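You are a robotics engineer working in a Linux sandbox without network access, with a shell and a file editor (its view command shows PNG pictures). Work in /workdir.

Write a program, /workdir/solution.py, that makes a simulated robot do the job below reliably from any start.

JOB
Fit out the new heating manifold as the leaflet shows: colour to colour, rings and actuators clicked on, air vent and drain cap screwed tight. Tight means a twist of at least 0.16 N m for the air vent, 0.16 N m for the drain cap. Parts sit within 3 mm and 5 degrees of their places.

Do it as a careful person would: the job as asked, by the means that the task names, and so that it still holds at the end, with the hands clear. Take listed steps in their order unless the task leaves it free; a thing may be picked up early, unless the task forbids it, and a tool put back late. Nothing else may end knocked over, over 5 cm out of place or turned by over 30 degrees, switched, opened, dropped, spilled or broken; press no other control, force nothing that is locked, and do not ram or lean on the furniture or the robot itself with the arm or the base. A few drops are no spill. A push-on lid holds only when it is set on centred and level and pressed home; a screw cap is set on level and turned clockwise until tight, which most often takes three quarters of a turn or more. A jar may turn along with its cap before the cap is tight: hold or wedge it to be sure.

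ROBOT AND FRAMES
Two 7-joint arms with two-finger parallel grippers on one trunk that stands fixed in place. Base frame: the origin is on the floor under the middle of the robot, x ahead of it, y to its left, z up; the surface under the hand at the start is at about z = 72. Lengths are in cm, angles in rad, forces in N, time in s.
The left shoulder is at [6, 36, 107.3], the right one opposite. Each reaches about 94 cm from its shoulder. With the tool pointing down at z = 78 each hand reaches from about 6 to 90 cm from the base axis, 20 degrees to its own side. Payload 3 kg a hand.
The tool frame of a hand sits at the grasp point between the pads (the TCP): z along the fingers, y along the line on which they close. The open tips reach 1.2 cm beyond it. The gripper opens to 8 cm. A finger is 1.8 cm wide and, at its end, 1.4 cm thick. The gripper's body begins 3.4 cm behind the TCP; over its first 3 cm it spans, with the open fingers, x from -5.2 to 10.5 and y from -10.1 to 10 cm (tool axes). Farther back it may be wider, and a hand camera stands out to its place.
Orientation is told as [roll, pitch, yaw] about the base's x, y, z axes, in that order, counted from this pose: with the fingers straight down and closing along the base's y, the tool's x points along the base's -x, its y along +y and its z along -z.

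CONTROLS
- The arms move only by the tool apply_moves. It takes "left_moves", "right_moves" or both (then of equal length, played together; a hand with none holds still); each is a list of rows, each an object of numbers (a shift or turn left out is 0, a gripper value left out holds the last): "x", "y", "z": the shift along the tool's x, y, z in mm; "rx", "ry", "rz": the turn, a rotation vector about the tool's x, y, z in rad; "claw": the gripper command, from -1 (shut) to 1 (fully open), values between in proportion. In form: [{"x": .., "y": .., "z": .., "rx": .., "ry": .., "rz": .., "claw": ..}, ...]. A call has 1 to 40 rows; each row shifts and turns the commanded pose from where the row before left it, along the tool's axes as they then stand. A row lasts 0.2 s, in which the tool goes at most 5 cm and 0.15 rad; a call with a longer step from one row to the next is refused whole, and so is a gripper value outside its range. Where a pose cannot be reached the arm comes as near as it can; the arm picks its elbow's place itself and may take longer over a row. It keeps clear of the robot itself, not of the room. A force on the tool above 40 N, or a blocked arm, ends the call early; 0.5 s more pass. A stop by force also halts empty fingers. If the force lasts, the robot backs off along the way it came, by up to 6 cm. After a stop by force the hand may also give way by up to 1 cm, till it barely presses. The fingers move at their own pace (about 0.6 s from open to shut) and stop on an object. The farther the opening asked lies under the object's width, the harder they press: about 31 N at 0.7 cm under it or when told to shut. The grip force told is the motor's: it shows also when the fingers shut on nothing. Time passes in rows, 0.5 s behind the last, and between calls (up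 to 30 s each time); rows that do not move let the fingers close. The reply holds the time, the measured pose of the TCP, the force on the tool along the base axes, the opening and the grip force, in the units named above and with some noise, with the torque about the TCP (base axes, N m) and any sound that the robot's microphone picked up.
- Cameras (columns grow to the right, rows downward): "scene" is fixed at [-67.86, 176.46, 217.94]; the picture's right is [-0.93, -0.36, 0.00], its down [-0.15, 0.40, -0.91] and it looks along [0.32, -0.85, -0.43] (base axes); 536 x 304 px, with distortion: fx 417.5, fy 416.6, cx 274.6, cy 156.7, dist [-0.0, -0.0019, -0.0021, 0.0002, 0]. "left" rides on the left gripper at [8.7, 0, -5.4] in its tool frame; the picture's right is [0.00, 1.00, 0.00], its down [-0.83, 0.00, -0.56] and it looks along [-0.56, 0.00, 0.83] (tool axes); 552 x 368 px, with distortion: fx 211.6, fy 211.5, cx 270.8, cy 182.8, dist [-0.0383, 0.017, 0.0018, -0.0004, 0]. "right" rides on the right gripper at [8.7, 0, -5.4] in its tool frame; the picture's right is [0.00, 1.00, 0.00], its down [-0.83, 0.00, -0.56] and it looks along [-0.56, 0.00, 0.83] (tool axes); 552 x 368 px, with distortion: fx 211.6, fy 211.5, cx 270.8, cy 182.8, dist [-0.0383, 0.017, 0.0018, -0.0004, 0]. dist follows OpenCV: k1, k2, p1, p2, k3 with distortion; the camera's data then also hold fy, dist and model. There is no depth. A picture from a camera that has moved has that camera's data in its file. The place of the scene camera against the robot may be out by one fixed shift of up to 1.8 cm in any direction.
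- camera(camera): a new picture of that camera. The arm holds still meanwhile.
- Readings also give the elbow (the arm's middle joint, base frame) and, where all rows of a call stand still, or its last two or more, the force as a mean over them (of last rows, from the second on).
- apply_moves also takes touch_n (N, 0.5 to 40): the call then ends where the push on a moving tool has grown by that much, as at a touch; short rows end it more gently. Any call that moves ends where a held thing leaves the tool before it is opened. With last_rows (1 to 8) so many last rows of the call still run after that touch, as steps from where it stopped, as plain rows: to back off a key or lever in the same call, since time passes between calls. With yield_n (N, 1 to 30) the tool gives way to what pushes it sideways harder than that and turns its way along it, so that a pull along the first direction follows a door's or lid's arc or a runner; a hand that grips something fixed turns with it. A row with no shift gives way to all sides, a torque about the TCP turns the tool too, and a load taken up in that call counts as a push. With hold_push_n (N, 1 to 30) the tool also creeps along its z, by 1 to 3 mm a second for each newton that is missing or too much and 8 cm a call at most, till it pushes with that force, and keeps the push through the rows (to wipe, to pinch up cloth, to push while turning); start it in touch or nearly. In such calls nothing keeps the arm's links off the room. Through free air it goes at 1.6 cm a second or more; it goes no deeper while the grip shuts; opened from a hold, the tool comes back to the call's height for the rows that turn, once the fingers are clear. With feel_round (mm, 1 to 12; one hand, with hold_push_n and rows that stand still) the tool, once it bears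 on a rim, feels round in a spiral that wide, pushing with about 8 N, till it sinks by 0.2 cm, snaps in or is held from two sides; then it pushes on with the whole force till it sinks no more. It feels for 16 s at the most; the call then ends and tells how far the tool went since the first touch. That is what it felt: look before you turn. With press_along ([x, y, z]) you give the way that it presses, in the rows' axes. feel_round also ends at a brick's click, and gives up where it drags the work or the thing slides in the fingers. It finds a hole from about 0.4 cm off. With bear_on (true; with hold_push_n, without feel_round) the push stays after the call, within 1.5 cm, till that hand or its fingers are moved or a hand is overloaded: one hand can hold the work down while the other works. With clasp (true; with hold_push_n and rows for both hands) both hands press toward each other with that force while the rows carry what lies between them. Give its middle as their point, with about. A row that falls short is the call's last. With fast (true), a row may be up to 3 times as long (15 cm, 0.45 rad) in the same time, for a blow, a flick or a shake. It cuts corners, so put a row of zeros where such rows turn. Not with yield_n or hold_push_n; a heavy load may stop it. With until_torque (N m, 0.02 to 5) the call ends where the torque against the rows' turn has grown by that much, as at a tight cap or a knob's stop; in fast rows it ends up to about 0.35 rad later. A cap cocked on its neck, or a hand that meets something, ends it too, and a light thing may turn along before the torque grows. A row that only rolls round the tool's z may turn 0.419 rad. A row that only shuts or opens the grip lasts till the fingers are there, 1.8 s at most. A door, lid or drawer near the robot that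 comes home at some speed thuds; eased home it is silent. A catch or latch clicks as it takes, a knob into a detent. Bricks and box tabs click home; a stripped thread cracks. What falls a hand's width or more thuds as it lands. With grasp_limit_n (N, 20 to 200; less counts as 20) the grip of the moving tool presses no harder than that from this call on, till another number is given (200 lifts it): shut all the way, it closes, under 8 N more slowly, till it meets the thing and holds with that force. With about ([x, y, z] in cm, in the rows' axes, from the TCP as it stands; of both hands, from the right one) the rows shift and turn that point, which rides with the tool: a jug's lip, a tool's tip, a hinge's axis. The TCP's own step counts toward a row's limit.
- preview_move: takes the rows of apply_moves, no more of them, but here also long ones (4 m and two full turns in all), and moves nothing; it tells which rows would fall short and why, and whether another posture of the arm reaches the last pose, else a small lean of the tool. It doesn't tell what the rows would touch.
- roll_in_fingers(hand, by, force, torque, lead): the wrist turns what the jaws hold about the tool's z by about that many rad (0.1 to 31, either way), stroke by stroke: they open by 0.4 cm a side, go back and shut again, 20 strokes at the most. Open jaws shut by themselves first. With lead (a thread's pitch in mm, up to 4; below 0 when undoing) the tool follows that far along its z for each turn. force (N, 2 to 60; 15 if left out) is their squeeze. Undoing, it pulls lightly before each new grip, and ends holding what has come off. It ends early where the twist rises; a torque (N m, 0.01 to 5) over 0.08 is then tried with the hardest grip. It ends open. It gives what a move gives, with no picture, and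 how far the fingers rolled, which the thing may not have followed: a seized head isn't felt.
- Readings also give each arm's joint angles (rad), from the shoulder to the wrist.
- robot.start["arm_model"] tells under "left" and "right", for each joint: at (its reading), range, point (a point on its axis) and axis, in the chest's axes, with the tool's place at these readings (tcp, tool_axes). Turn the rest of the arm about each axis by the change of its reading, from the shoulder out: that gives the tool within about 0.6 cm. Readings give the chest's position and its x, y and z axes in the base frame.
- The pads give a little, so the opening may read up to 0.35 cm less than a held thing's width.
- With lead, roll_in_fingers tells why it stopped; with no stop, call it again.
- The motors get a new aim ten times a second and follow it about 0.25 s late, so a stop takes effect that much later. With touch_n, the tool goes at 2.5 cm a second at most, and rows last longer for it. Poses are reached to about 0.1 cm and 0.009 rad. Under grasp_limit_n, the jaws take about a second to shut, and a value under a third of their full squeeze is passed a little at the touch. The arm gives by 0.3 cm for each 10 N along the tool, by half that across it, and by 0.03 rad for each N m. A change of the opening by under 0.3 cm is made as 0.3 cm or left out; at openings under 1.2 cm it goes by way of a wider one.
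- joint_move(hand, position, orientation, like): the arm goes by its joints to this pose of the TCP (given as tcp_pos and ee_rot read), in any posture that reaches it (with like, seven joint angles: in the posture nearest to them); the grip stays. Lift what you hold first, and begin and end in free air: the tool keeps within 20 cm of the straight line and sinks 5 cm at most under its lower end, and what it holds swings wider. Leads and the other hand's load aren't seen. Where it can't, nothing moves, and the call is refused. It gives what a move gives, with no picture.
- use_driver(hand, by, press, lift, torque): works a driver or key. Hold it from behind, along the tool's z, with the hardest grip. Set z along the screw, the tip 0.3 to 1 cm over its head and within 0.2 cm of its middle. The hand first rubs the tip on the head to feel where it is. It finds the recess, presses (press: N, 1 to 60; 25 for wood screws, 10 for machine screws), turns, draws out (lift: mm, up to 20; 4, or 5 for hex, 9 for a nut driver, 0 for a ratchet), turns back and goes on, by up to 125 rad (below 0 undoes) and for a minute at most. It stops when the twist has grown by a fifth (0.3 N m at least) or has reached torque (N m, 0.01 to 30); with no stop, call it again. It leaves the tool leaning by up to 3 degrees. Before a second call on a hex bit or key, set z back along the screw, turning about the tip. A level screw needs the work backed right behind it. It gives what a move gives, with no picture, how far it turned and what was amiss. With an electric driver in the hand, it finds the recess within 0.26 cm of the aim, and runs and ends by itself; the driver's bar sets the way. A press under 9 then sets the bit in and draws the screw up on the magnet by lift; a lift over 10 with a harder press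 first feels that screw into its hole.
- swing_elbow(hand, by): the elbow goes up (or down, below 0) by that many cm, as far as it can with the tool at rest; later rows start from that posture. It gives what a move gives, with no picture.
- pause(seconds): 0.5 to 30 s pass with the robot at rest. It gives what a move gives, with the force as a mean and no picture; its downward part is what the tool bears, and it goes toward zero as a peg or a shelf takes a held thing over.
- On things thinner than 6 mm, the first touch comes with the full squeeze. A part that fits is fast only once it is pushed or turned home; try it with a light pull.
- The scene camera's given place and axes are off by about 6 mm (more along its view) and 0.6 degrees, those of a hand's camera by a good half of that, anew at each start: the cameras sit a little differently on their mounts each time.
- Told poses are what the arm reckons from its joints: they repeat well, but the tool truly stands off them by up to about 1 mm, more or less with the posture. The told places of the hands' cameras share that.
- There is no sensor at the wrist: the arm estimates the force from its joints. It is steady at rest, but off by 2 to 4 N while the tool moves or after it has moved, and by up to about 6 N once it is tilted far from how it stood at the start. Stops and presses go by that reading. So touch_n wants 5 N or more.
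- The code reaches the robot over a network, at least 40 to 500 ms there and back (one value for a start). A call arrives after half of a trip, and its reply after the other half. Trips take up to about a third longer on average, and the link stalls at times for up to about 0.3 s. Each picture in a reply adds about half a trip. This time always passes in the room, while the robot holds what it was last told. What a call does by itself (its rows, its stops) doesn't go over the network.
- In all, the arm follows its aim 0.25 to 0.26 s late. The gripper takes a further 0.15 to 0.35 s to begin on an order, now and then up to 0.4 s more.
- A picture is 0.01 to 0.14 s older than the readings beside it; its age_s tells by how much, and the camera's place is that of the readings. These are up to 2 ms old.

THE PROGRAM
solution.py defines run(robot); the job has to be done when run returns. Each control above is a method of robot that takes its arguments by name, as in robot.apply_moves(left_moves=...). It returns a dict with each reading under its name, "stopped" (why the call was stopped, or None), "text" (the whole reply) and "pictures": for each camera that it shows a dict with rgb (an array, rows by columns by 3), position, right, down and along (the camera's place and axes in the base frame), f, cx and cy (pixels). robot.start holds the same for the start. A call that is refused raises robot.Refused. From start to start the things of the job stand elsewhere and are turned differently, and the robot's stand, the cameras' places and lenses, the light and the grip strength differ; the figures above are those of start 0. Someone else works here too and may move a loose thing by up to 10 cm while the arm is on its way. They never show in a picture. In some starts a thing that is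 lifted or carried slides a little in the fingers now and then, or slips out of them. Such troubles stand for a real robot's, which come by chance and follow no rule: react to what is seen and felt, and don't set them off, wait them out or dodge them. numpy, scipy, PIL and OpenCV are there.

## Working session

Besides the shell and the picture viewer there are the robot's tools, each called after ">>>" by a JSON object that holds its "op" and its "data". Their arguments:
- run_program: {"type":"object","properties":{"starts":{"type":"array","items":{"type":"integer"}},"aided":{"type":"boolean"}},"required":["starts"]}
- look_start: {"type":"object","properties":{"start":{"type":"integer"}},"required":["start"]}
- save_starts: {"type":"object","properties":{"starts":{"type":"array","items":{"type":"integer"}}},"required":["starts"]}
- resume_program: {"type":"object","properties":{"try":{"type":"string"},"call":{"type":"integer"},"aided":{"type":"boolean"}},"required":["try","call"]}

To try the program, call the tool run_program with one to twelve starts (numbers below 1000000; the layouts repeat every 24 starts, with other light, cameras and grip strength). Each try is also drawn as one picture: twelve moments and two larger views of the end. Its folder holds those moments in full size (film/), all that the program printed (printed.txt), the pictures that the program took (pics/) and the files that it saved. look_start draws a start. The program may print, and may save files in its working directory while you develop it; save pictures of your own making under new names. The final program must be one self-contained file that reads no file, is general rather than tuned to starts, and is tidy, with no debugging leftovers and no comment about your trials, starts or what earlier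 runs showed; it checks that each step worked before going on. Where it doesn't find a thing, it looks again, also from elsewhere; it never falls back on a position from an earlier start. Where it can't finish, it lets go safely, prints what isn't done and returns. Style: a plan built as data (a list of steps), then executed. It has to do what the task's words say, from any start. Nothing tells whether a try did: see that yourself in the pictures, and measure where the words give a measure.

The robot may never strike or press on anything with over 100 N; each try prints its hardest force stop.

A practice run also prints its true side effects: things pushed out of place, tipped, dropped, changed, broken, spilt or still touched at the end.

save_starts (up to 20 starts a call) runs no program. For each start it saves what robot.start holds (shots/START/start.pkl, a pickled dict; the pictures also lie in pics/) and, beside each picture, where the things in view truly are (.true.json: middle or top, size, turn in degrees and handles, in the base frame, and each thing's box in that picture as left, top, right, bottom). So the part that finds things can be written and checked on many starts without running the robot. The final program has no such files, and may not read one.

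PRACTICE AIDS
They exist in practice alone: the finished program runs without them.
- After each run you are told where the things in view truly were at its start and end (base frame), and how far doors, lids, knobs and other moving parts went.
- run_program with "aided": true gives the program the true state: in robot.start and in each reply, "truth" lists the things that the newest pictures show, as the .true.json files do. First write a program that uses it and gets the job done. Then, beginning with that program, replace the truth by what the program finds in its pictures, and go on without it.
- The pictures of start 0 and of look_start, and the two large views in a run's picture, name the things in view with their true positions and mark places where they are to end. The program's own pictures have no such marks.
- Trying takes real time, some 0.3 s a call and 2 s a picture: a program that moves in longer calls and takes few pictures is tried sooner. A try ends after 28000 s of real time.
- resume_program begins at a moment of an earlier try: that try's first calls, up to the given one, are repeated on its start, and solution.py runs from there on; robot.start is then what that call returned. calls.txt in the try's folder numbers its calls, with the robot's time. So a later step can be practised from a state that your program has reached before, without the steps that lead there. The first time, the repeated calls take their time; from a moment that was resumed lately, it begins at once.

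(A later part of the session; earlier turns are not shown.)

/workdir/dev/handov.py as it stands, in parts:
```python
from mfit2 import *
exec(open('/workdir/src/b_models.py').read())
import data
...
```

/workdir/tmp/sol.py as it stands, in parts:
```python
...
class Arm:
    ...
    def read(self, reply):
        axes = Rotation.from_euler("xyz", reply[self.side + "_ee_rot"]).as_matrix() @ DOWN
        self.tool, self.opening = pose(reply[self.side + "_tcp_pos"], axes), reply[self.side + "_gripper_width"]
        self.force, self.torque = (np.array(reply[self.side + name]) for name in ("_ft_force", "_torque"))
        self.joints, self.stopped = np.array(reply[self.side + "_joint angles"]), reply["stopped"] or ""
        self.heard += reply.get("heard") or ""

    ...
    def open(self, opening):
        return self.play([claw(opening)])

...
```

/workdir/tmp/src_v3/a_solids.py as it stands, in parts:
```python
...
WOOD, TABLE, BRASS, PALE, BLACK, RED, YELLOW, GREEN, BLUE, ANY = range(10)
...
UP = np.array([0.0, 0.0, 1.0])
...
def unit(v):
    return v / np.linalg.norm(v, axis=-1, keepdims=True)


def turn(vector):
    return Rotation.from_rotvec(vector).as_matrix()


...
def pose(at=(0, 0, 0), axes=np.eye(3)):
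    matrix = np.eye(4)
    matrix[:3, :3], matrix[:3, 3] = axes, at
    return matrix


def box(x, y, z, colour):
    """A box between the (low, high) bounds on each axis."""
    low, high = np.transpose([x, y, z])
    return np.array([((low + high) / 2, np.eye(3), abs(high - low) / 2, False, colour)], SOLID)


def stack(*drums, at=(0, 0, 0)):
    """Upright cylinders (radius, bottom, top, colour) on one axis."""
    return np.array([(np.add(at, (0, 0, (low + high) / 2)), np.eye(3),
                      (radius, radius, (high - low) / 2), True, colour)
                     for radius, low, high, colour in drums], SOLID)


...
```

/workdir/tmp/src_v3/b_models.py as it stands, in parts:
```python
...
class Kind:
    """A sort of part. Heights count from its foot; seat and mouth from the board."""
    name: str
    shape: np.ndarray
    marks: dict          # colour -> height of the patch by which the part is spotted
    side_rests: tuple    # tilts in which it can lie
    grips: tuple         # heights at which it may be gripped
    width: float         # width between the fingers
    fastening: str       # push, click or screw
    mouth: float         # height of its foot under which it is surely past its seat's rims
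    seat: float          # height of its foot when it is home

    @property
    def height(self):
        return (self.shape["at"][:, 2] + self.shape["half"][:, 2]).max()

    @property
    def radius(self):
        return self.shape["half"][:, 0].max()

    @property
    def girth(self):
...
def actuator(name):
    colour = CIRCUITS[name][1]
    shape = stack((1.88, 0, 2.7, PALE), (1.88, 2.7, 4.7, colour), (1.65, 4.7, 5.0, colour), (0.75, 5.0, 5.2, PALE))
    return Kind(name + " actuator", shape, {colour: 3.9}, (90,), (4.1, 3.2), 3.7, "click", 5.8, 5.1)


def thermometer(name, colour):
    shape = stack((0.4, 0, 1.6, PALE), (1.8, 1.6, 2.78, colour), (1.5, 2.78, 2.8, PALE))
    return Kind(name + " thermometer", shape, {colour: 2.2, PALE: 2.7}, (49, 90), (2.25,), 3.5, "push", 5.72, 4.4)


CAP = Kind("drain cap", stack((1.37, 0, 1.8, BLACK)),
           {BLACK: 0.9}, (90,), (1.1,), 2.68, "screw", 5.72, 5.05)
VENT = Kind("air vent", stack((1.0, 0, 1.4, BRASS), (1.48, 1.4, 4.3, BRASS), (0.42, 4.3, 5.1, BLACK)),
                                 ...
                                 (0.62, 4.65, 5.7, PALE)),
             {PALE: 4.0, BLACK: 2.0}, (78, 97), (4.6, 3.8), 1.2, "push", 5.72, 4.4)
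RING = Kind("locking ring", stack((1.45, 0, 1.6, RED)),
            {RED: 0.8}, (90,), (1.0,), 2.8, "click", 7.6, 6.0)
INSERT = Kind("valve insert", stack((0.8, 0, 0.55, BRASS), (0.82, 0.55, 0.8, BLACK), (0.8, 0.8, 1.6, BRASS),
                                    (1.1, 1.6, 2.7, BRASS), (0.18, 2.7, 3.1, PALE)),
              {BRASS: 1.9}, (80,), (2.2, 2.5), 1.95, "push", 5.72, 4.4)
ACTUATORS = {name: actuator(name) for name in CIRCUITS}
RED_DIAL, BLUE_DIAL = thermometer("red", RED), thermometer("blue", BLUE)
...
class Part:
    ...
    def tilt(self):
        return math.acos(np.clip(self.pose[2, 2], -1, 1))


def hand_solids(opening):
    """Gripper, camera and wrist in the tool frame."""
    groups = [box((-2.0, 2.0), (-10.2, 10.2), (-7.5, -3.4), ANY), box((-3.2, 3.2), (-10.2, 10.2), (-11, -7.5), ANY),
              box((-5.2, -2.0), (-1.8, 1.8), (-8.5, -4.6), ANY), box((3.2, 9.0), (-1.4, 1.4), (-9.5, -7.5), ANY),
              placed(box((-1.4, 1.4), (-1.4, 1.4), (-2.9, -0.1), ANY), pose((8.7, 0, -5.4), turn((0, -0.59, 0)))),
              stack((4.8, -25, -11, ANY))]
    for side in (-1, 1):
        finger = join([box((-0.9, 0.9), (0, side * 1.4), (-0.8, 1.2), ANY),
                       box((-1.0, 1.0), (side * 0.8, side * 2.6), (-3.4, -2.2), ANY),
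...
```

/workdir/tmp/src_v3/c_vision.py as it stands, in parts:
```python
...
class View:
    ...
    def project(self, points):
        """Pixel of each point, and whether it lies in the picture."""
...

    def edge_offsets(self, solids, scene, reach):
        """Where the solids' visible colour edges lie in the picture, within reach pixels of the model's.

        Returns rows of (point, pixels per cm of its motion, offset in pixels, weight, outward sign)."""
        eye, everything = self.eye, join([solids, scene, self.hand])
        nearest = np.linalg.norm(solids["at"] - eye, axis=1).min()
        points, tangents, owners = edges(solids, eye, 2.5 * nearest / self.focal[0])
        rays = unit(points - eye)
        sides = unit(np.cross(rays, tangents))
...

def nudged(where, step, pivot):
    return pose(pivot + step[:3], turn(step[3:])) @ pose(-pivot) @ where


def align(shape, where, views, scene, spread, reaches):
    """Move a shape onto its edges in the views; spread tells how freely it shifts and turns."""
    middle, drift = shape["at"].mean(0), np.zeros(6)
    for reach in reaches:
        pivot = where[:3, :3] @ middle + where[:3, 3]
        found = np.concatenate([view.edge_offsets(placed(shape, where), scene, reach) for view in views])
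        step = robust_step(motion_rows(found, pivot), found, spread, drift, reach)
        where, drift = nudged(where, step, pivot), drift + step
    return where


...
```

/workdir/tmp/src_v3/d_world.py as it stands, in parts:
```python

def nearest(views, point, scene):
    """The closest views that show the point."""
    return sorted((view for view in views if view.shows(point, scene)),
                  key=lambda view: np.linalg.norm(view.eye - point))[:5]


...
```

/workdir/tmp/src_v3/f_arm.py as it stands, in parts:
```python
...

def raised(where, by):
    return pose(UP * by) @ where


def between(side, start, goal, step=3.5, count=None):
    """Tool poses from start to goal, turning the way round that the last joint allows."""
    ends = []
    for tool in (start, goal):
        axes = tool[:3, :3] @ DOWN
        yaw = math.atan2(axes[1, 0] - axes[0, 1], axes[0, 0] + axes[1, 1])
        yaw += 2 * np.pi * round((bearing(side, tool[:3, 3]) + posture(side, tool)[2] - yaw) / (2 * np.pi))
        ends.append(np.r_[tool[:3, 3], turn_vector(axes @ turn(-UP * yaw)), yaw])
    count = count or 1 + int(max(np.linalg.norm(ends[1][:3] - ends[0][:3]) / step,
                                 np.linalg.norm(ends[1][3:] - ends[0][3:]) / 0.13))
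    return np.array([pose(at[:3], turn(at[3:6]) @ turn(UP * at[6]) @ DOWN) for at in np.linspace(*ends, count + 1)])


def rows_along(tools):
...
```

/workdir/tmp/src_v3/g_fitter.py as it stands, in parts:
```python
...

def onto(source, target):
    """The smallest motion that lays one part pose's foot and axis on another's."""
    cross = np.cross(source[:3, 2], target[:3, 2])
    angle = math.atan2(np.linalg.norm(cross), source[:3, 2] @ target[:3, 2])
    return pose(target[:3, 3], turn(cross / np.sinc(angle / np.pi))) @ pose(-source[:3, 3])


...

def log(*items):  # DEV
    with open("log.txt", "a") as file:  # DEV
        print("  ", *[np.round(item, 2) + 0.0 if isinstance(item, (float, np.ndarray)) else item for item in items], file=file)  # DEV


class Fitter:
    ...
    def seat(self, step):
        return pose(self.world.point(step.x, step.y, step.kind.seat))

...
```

View /workdir/tmp/a.png

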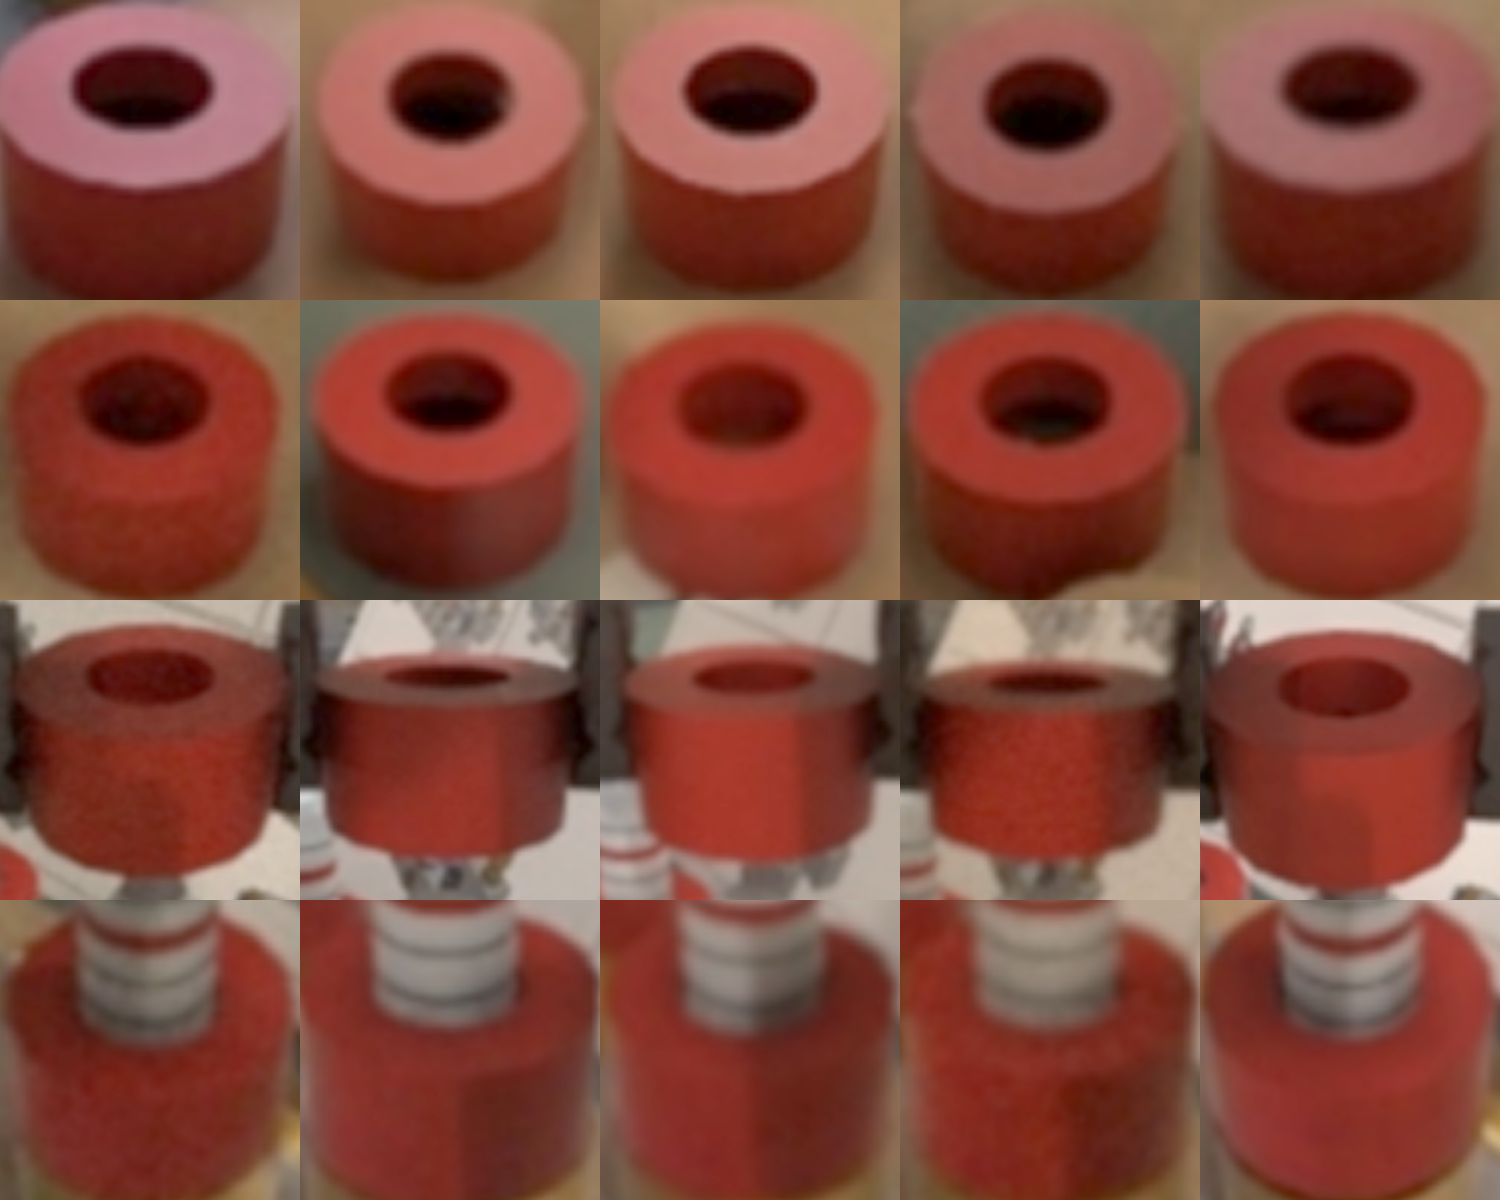

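View /workdir/tmp/b.png

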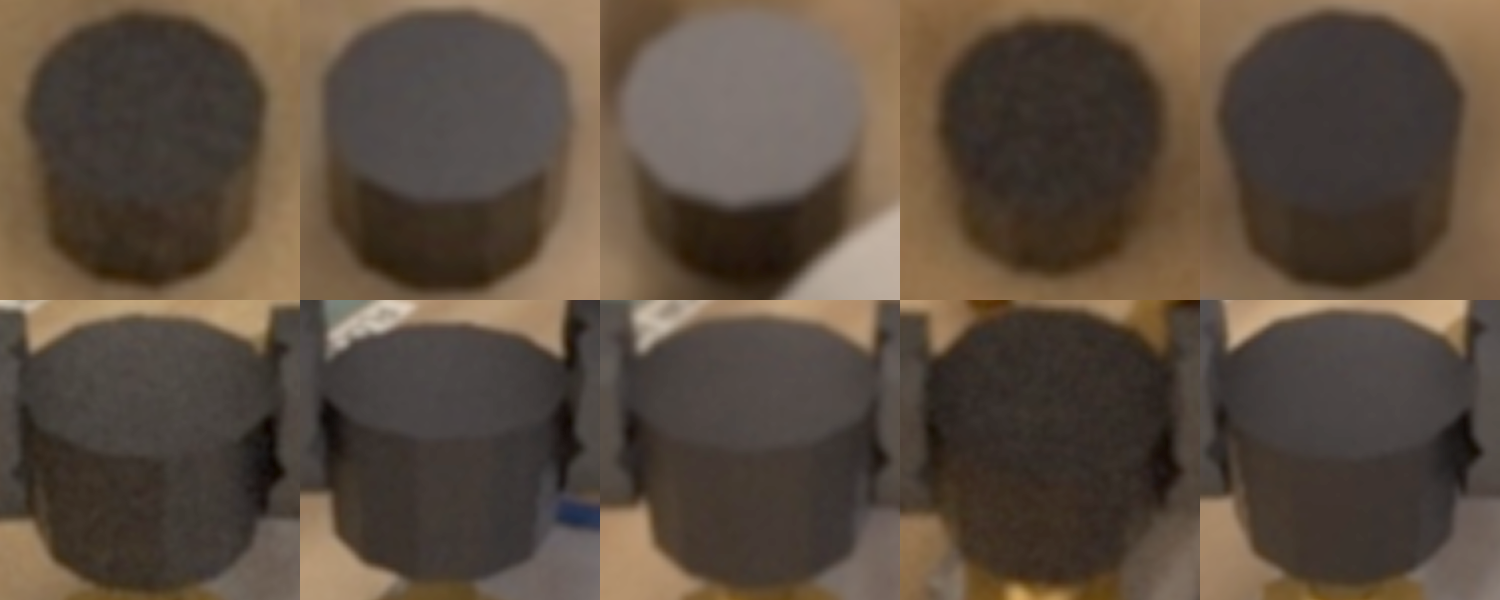

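```bash
cd /workdir; cat runs/01[79]*/log.txt runs/015*/printed.txt | awk '/>>/{k=$2" "$3} /^ *grip /{g[k]=g[k]" "$2} /^ *hold /{h[k]=h[k]" "$2} END{for(k in g) print "G|"k"|"g[k]; for(k in h) print "H|"k"|"h[k]}' | python -c "
import sys
for l in sorted(sys.stdin):
    t,k,v=l.strip().split('|'); v=sorted(map(float,v.split())); print(t,k,len(v),v[:7],'...',v[-7:])
"; cat dev/t5.py dev/t9.py dev/worlds.py dev/t2all.sh; cat dev/t2.py
```

```text
G air vent 41 [2.94, 2.94, 2.96, 2.96, 2.96, 2.96, 2.96] ... [5.21, 5.21, 5.22, 5.24, 5.28, 5.32, 5.33]
G blue actuator 10 [3.69, 3.69, 3.7, 3.7, 3.7, 3.7, 3.71] ... [3.7, 3.7, 3.7, 3.71, 3.71, 3.72, 3.72]
G blue thermometer 8 [3.44, 3.46, 3.46, 3.46, 3.48, 3.48, 3.5] ... [3.46, 3.46, 3.46, 3.48, 3.48, 3.5, 3.51]
G drain cap 18 [2.65, 2.67, 2.68, 2.68, 2.69, 2.69, 2.69] ... [2.7, 2.71, 2.71, 2.72, 2.72, 2.73, 2.74]
G flow meter 80 [1.16, 1.17, 1.17, 1.17, 1.17, 1.17, 1.17] ... [1.22, 1.22, 1.22, 1.22, 1.22, 1.25, 1.27]
G green actuator 15 [3.33, 3.62, 3.62, 3.65, 3.65, 3.67, 3.68] ... [3.68, 3.69, 3.69, 3.7, 3.71, 3.71, 3.72]
G locking ring 63 [2.77, 2.77, 2.77, 2.77, 2.77, 2.77, 2.77] ... [2.89, 2.89, 2.89, 2.9, 2.9, 2.9, 2.91]
G red actuator 12 [3.64, 3.66, 3.67, 3.67, 3.68, 3.68, 3.69] ... [3.68, 3.69, 3.69, 3.69, 3.72, 3.72, 3.76]
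G red thermometer 9 [3.44, 3.46, 3.46, 3.46, 3.46, 3.46, 3.47] ... [3.46, 3.46, 3.46, 3.46, 3.47, 3.48, 3.48]
G valve insert 59 [1.48, 1.92, 1.92, 1.93, 1.94, 1.94, 1.94] ... [2.24, 2.26, 2.3, 2.35, 2.86, 2.92, 3.07]
G yellow actuator 14 [3.64, 3.65, 3.65, 3.66, 3.67, 3.68, 3.69] ... [3.69, 3.69, 3.69, 3.69, 3.7, 3.71, 3.72]
H air vent 39 [0.22, 0.24, 0.36, 0.43, 0.44, 0.46, 0.48] ... [0.91, 0.92, 0.92, 0.92, 0.93, 0.93, 0.95]
H blue actuator 10 [0.02, 0.31, 0.47, 0.48, 0.68, 0.73, 0.73] ... [0.48, 0.68, 0.73, 0.73, 0.74, 0.74, 0.78]
H blue thermometer 8 [0.44, 0.44, 0.44, 0.46, 0.46, 0.48, 0.49] ... [0.44, 0.44, 0.46, 0.46, 0.48, 0.49, 0.53]
H drain cap 15 [0.85, 0.85, 0.9, 0.9, 0.91, 0.91, 0.91] ... [0.92, 0.92, 0.93, 0.94, 0.94, 0.95, 0.96]
H flow meter 78 [0.15, 0.19, 0.21, 0.22, 0.22, 0.22, 0.23] ... [0.45, 0.46, 0.47, 0.48, 0.49, 0.5, 0.51]
H green actuator 12 [0.39, 0.42, 0.45, 0.53, 0.58, 0.67, 0.68] ... [0.67, 0.68, 0.7, 0.71, 0.72, 0.78, 0.85]
H locking ring 62 [0.62, 0.62, 0.65, 0.65, 0.67, 0.67, 0.68] ... [0.88, 0.89, 0.89, 0.89, 0.89, 0.9, 0.92]
H red actuator 11 [0.0, 0.36, 0.43, 0.56, 0.58, 0.68, 0.71] ... [0.58, 0.68, 0.71, 0.79, 0.82, 0.82, 0.91]
H red thermometer 9 [0.37, 0.38, 0.39, 0.47, 0.49, 0.51, 0.52] ... [0.39, 0.47, 0.49, 0.51, 0.52, 0.56, 0.56]
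H valve insert 53 [-0.23, 0.0, 0.24, 0.25, 0.29, 0.29, 0.32] ... [0.66, 0.67, 0.7, 0.73, 0.83, 0.84, 0.88]
H yellow actuator 15 [0.0, 0.21, 0.26, 0.28, 0.36, 0.44, 0.47] ... [0.51, 0.53, 0.56, 0.64, 0.72, 0.74, 0.88]
from worlds import *
PORTS=[y for y,_ in CIRCUITS.values()]
PLAN=[(CAP,RETURN,STUD),(VENT,SUPPLY,STUD)]+[(k,x,y) for k,x in ((METER,SUPPLY),(RING,SUPPLY),(INSERT,RETURN)) for y in PORTS]+[(ACTUATORS[n],RETURN,y) for n,(y,_) in CIRCUITS.items()]+[(RED_DIAL,SUPPLY,WELL),(BLUE_DIAL,RETURN,WELL)]
def lean(T): return np.degrees(np.arccos(np.clip(-T[2,2],-1,1)))
def sim(s,verbose):
    W=world(s); n=0; t0=time.time(); notes=[]
    for kind,x,y in PLAN:
        seat=pose(W.point(x,y,kind.seat))
        for k in range(6):
            P=Planner(W); t=P.next_transfer([p for p in W.parts if p.kind is kind and not p.fitted],seat)
            if t is None: notes.append('NONE '+kind.name); break
            G=t.grips.tools[0]; n+=1
            line='%s %s %s c%.1f pick l%.0f sp%.1f place l%.0f sp%.1f roll %.1f w%.1f z%.1f'%(t.part.kind.name,t.side[0],'SEAT' if (t.way=='fit') else 'to %s t%.0f'%(t.target[:2,3].round(),np.degrees(Part(kind,t.target).tilt)),t.cost,lean(t.pick),posture(t.side,t.pick)[1],lean(t.place),posture(t.side,t.place)[1],posture(t.side,t.place)[2],t.grips.width,G[2,3])
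            if verbose: print('  ',line)
            elif ((t.way=='fit') and t.cost>5) or t.part.kind is not kind or Part(kind,t.target).tilt>.1 or t.cost>10: notes.append(line)
            t.part.pose=t.target; t.part.fitted=(t.way=='fit')
            if (t.way=='fit'): break
        else: notes.append('LOOP '+kind.name)
    print(s,'transfers',n,'%.0fs'%(time.time()-t0)); [print('    ',x) for x in notes]; sys.stdout.flush()
if __name__=='__main__':
    v=sys.argv[1]=='v'
    for s in map(int,sys.argv[1+v:]): sim(s,v)
# random drops: can the planner bring a fallen part to its seat?
from worlds import *
rng=np.random.default_rng(int(sys.argv[1])); N=int(sys.argv[2]); bad=0
for trial in range(N):
    W=world(rng.choice(data.STARTS)); k=rng.integers(20)
    for st in PLAN[:k+1]:
        part=[p for p in W.parts if p.kind is st.kind and not p.fitted][0]; seat=pose(W.point(st.x,st.y,st.kind.seat)); part.pose=seat; part.fitted=True
    part.fitted=False; kind=part.kind
    while True:
        tilt=rng.choice((0,180)+kind.side_rests*3) if kind not in (METER,VENT,INSERT,RED_DIAL,BLUE_DIAL) else rng.choice(kind.side_rests+((180,) if 'thermo' in kind.name else ()))
        x,y=rng.uniform(-22,10),rng.uniform(-28,28); h=rng.uniform(0,6.28)
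        part.pose=W.resting(kind,W.point(x,y),kind.height/2,np.radians(tilt),h)
        if gap(W.scene([part]),skin(part.solids,.4)).min()>-.03 and not (abs(x)<6 and abs(y)<15): break
    seq=[]
    for n in range(6):
        t=Planner(W).next_transfer([part],seat)
        if t is None: seq.append('NONE'); break
        seq.append('%s%s%.0f'%('' if t.part is part else 'other ','seat' if (t.way=='fit') else 'drag' if t.way=='drag' else 't%.0f:'%np.degrees(Part(kind,t.target).tilt),t.cost)); t.part.pose=t.target
        if (t.way=='fit'): break
    else: seq.append('LOOP')
    if seq[-1] in('NONE','LOOP'): bad+=1
    if seq[-1] in('NONE','LOOP') or len(seq)>3: print(kind.name,'tilt',tilt,'at %.1f %.1f head %.0f'%(x,y,np.degrees(h)),'dy %.0f'%W.manifold[1,3],seq,flush=True)
print('bad',bad,'of',N)
from lib import *
KINDS={k.name:k for k in [CAP,VENT,METER,RING,INSERT,RED_DIAL,BLUE_DIAL,*ACTUATORS.values()]}
def world(s):
    m,P,C=pickle.load(open(f'/workdir/tmp/world{s}.pkl','rb')); W=World(m); W.parts=[Part(KINDS[n],p) for n,p in P]; return W
if __name__=='__main__':
    for s in data.STARTS:
        W=world(s); out=[]
        for p in W.parts:
            m=p.middle; sh=np.array([6,36*np.sign(m[1]-0)]); v=m[:2]-sh; r=np.linalg.norm(v); a=p.pose[:3,2]
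            rel=np.degrees((math.atan2(a[1],a[0])-math.atan2(v[1],v[0])+np.pi)%(2*np.pi)-np.pi)
            if p.tilt>.1: out.append('%s r%.0f z%.1f t%.0f h%.0f'%(p.kind.name.split()[-1][:4],r,m[2],np.degrees(p.tilt),rel))
            elif r>83: out.append('%s r%.0f z%.1f'%(p.kind.name.split()[-1][:4].upper(),r,m[2]))
        print(s,W.manifold[:2,3].round(1),'; '.join(out))
cd /workdir/dev; export OMP_NUM_THREADS=1
python3 t2.py 0 3 4 7 9 11 2 5 6 8 > ../tmp/o1 2>&1 & sleep 2; python3 t2.py 13 15 16 17 25 34 12 14 18 19 > ../tmp/o2 2>&1; wait; cat ../tmp/o1 ../tmp/o2 | grep -v "no truth.* \(air vent\|drain cap\|locking ring\|blue act\)"
from lib import *
from lab import truths
ALL=[CAP,VENT]+[METER]*4+[RING]*4+[INSERT]*4+list(ACTUATORS.values())+[RED_DIAL,BLUE_DIAL]
def build(s):
    S,V=views_of(s); m=spot_manifold(V['right'][:3]); ms=[calibrate(m,V[h]) for h in V]
    W=World(ms[0]); W.search(ALL,V['right']+V['left']); return S,V,W
def report(S,W,verbose=False):
    T=truths(S); errs=[]
    for t in T:
        c=[p for p in W.parts if p.kind.name==t['name']]
        if not c: print('   MISSING',t['name'],t['centre']); continue
        p=min(c,key=lambda p:np.linalg.norm(p.middle-t['centre'])); e=p.middle-t['centre']; r=Part(p.kind,p.raw); errs.append(np.linalg.norm(e[:2]))
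        if verbose or np.linalg.norm(e)>.25 or abs(np.degrees(p.tilt)-t['tilt'])>3: print('  ',t['name'],t['centre'],t['tilt'],'err',e.round(2),'tilt %.0f raw %.0f dz %.2f'%(np.degrees(p.tilt),np.degrees(r.tilt),r.middle[2]-t['centre'][2]),np.round(p.score,2))
    for p in W.parts:
        if not any(t['name']==p.kind.name and np.linalg.norm(p.middle-t['centre'])<1 for t in T): print('   (no truth)',p.kind.name,p.middle.round(1),'tilt %.0f'%np.degrees(p.tilt),np.round(p.score,2))
    print('   n',len(W.parts),'xy err med %.2f max %.2f'%(np.median(errs),max(errs)),'min share %.2f'%min(p.score[1] for p in W.parts))
if __name__=='__main__':
    ims=[]
    for s in map(int,sys.argv[1:]):
        t=time.time(); S,V,W=build(s); print(s,'%.0fs'%(time.time()-t)); report(S,W); sys.stdout.flush()
        pickle.dump((W.manifold,[(p.kind.name,p.pose) for p in W.parts],{h:V[h][0].camera for h in V}),open(f'/workdir/tmp/world{s}.pkl','wb'))
```

```bash
cd /workdir; python - <<'E'
import re
def sub(f,a,b,n=1):
    s=open('src/'+f).read(); assert s.count(a)>=1,(f,a); assert n!=1 or s.count(a)==1,(f,a,s.count(a)); open('src/'+f,'w').write(s.replace(a,b))
open('dev/ed.py','w').write('''def sub(f,a,b):
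    p='/workdir/src/'+f; s=open(p).read(); assert s.count(a)==1,(f,a,s.count(a)); open(p,'w').write(s.replace(a,b))
def between(f,a,b,new):
    """Replace from the start of a up to the start of b."""
    p='/workdir/src/'+f; s=open(p).read(); assert s.count(a)==1,(f,a,s.count(a)); i=s.index(a); j=s.index(b,i) if b else len(s); open(p,'w').write(s[:i]+new+s[j:])
''')
E
sed -n 60,140p src/a_solids.py; cat dev/build.sh; grep -h "seated" runs/01[79]*/log.txt | awk '{print $4}' | sort -n | awk '{a[NR]=$1} END{for(i=1;i<=8;i++)printf a[i]" "; printf "... "; for(i=NR-14;i<=NR;i++)printf a[i]" "; print NR}'
```

```text
    moved["axes"] = where[:3, :3] @ solids["axes"]
    return moved


def cast(solids, eye, rays):
    """Distance to the first solid along each unit ray, and its index (-1 for none)."""
    distance, index = np.full(len(rays), np.inf), np.full(len(rays), -1)
    if not len(solids) or not len(rays):
        return distance, index
    offset = solids["at"] - eye
    clear = (offset ** 2).sum(1) - (solids["half"] ** 2).sum(1)
    ray, k = np.nonzero(rays @ offset.T > np.where(clear > 0, np.sqrt(abs(clear)), -np.inf))
    axes, half, is_round = solids["axes"][k], solids["half"][k], solids["round"][k]
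    o = -np.einsum("ni,nij->nj", offset, solids["axes"])[k]
    d = np.einsum("ni,nij->nj", rays[ray], axes) + 1e-12
    enter, leave = -o / d - half / abs(d), -o / d + half / abs(d)
    a, b = d[:, 0] ** 2 + d[:, 1] ** 2, o[:, 0] * d[:, 0] + o[:, 1] * d[:, 1]
    square = b * b - a * (o[:, 0] ** 2 + o[:, 1] ** 2 - half[:, 0] ** 2)
    root = np.sign(square) * np.sqrt(abs(square))
    near = np.maximum(enter[:, 2], np.where(is_round, (-b - root) / a, np.maximum(enter[:, 0], enter[:, 1])))
    far = np.minimum(leave[:, 2], np.where(is_round, (-b + root) / a, np.minimum(leave[:, 0], leave[:, 1])))
    hits = np.flatnonzero((near < far) & (near > 0))
    hits = hits[np.argsort(-near[hits])]
    distance[ray[hits]], index[ray[hits]] = near[hits], k[hits]
    return distance, index


def gap(solids, points):
    """Signed distance from each point to the nearest solid."""
    nearest = np.full(points.shape[:-1], np.inf)
    for solid in solids:
        local = abs((points - solid["at"]) @ solid["axes"])
        if solid["round"]:
            local[..., 0], local[..., 1] = np.hypot(local[..., 0], local[..., 1]), -np.inf
        out = local - solid["half"]
        outside = np.sqrt((np.maximum(out, 0) ** 2).sum(-1))
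        nearest = np.minimum(nearest, outside + np.minimum(out.max(-1), 0))
    return nearest


def skin(solids, spacing):
    """Points all over the solids' surfaces."""
    points = []
    for solid in solids:
        grid = np.meshgrid(*[np.linspace(-1, 1, int(2 * half / spacing) + 2) for half in solid["half"]])
        grid = np.stack(grid, -1).reshape(-1, 3)
        grid = grid[abs(grid).max(1) == 1]
        if solid["round"]:
            grid[:, :2] /= np.maximum(1, np.hypot(grid[:, :1], grid[:, 1:2]))
        points.append(grid * solid["half"] @ solid["axes"].T + solid["at"])
    return np.concatenate(points)


def edges(solids, eye, spacing):
    """Points on the solids' rims, corners and silhouettes, with tangent and solid index."""
    points, tangents, owners = [], [], []
    for k, solid in enumerate(solids):
        half, lines, local = solid["half"], [], []
        if solid["round"]:
            angle = np.linspace(0, 2 * np.pi, max(8, int(6.3 * half[0] / spacing)), endpoint=False)
            cos, sin, zero = np.cos(angle), np.sin(angle), 0 * angle
            for end in (-1, 1):
                local.append((np.c_[cos, sin, zero + end], np.c_[-sin, cos, zero]))
            x, y, _ = (eye - solid["at"]) @ solid["axes"]
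            if math.hypot(x, y) > half[0]:
                sides = math.atan2(y, x) + np.array([-1, 1]) * math.acos(half[0] / math.hypot(x, y))
                lines = [((math.cos(side), math.sin(side), 0), 2) for side in sides]
        else:
            lines = [(np.roll((0, i, j), axis), axis) for axis in range(3) for i in (-1, 1) for j in (-1, 1)]
        for middle, axis in lines:
            count = int(min(2 * half[axis] / spacing, 60))
            along = np.tile(np.eye(3)[axis], (count, 1))
            local.append((middle + along * ((2 * np.arange(count)[:, None] + 1) / max(count, 1) - 1), along))
        for at, along in local:
            points.append(at * half @ solid["axes"].T + solid["at"])
            tangents.append(along @ solid["axes"].T)
            owners.append(np.full(len(at), k))
    return np.concatenate(points), np.concatenate(tangents), np.concatenate(owners)

# dev build keeps the DEV lines; "final" strips them
cd /workdir
if [ "$1" = final ]; then cat src/[a-z]_*.py | grep -v '# DEV$' | python3 -c "import sys,re; print(re.sub(r'\n{4,}','\n\n\n',sys.stdin.read()),end='')" > solution.py; else cat src/[a-z]_*.py > solution.py; fi
python3 -c "import ast;ast.parse(open('/workdir/solution.py').read())" && wc -l solution.py
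-0.13 -0.12 -0.12 -0.12 -0.11 -0.11 -0.11 -0.11 ... 0.06 0.06 0.07 0.07 0.07 0.09 0.09 0.1 0.12 0.13 0.15 0.15 0.17 0.17 0.2 137
```

```bash
cd /workdir/dev; python - <<'E'
from ed import *
# ---- solids
sub('a_solids.py','''def box(x, y, z, colour):''','''def raised(where, by):
    return pose(UP * by) @ where


def nudged(where, step, pivot):
    """A pose shifted and turned about the pivot by the six numbers of a step."""
    return pose(pivot + step[:3], turn(step[3:])) @ pose(-pivot) @ where


def onto(source, target):
    """The smallest motion that lays one part pose's foot and axis on another's."""
    cross = np.cross(source[:3, 2], target[:3, 2])
    angle = math.atan2(np.linalg.norm(cross), source[:3, 2] @ target[:3, 2])
    return pose(target[:3, 3], turn(cross / np.sinc(angle / np.pi))) @ pose(-source[:3, 3])


def box(x, y, z, colour):''')
between('c_vision.py','def nudged(','def align(','')
between('f_arm.py','def raised(','def between(','')
between('g_fitter.py','def onto(','def log(','')

# ---- models
sub('b_models.py','''    seat: float          # height of its foot when it is home
''','''    seat: float          # height of its foot when it is home
    crown: tuple = None  # height of the face on which fingertips can push it, and their opening for that
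    bore: tuple = None   # if its ends differ by a bore alone: radii that lie inside and outside that bore
''')
sub('b_models.py','''(90,), (4.1, 3.2), 3.7, "click", 5.8, 5.1)''','''(90,), (4.1, 3.2), 3.7, "click", 5.8, 5.1, (5.2, 0))''')
sub('b_models.py','''    return Kind(name + " thermometer", shape, {colour: 2.2, PALE: 2.7}, (49, 90), (2.25,), 3.5, "push", 5.72, 4.4)''',
'''    return Kind(name + " thermometer", shape,
                {colour: 2.2, PALE: 2.7}, (49, 90), (2.25,), 3.5, "push", 5.72, 4.4, (2.8, 0))''')
sub('b_models.py','''2.68, "screw", 5.72, 5.05)''','''2.68, "screw", 5.72, 5.05, bore=(0.3, 1.1))''')
sub('b_models.py','''1.2, "push", 5.72, 4.4)''','''1.2, "push", 5.72, 4.4, (5.7, 0))''')
sub('b_models.py','''"click", 7.6, 6.0)''','''"click", 7.6, 6.0, (1.6, 1.9), (0.88, 1.27))''')
between('b_models.py','INSERT = Kind(','ACTUATORS = ','''INSERT = Kind("valve insert", stack((0.68, 0, 0.15, BRASS), (0.8, 0.15, 0.55, BRASS), (0.82, 0.55, 0.8, BLACK),
                                    (0.8, 0.8, 1.6, BRASS), (1.1, 1.6, 2.7, BRASS), (0.18, 2.7, 3.1, PALE)),
              {BRASS: 1.9}, (154, 80), (2.2, 2.5), 1.95, "push", 5.72, 4.4, (2.7, 0.9))
''')
sub('b_models.py','''        return math.acos(np.clip(self.pose[2, 2], -1, 1))
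''','''        return math.acos(np.clip(self.pose[2, 2], -1, 1))

    @property
    def reversed(self):
        """Its pose when turned end for end in its place."""
        return self.pose @ pose(UP * self.kind.height, np.diag([1.0, -1.0, -1.0]))

    def stands_on(self, seat):
        x, y, z = self.pose[:3, 3] - seat[:3, 3]
        return math.hypot(x, y) < 0.3 and -0.5 < z < 1.5 and self.tilt < 0.12
''')

# ---- vision
sub('c_vision.py','''    def edge_offsets(self, solids, scene, reach):''','''    def is_reversed(self, part):
        """Whether the end that faces the camera shows a bore where the part has none, or none where it has one."""
        facing = unit(self.eye - part.middle) @ part.pose[:3, 2]
        if not part.kind.bore or abs(facing) < 0.4:
            return False
        angles = np.linspace(0, 2 * np.pi, 24, endpoint=False)
        circle = np.c_[np.cos(angles), np.sin(angles)] @ part.pose[:3, :2].T
        end = part.pose[:3, 3] + (facing > 0) * part.kind.height * part.pose[:3, 2]
        inner, outer = (ndimage.map_coordinates(self.rgb.sum(-1), self.project(end + radius * circle)[0].T[::-1], order=1)
                        for radius in part.kind.bore)
        log("bore", facing, np.median(inner / outer), np.median(abs(np.log(inner / outer))))  # DEV
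        return (np.median(abs(np.log(inner / outer))) > 0.13) == (facing > 0)

    def outline_match(self, solids, scene):
        """The share of the solids' visible edges that the picture shows in their places."""
        found = self.edge_offsets(solids, scene, 3)
        return found[:, 7] @ np.exp(-0.5 * (found[:, 6] / 1.2) ** 2) / max(len(found), 1)

    def edge_offsets(self, solids, scene, reach):''')

# ---- world
sub('d_world.py','''

def nearest(''','''

# How freely a part may shift and turn while it is measured.
RESTING, LEANING = (0.3, 0.3, 0.01, 0.003, 0.003, 0.15), (0.3, 0.3, 0.15, 0.15, 0.15, 0.15)
HELD, SEATED = (0.12, 0.12, 0.4, 0.03, 0.03, 0.03), (0.03, 0.03, 0.5, 0.01, 0.01, 0.01)


def nearest(''') if open('/workdir/src/d_world.py').read().count('\n\ndef nearest(') else None
print(open('/workdir/src/d_world.py').read()[:400])
print(repr(open('/workdir/src/c_vision.py').read()[-100:]))
E
```

```text
def nearest(views, point, scene):
    """The closest views that show the point."""
    return sorted((view for view in views if view.shows(point, scene)),
                  key=lambda view: np.linalg.norm(view.eye - point))[:5]


class World:
    """What is known of the table: the manifold's pose and the parts that have been found."""

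    def __init__(self, manifold):
        self.manifold, self
'drift + step\n        camera.fix = camera.fix @ pose(step[6:9], turn(step[9:]))\n    return manifold\n\n'
```

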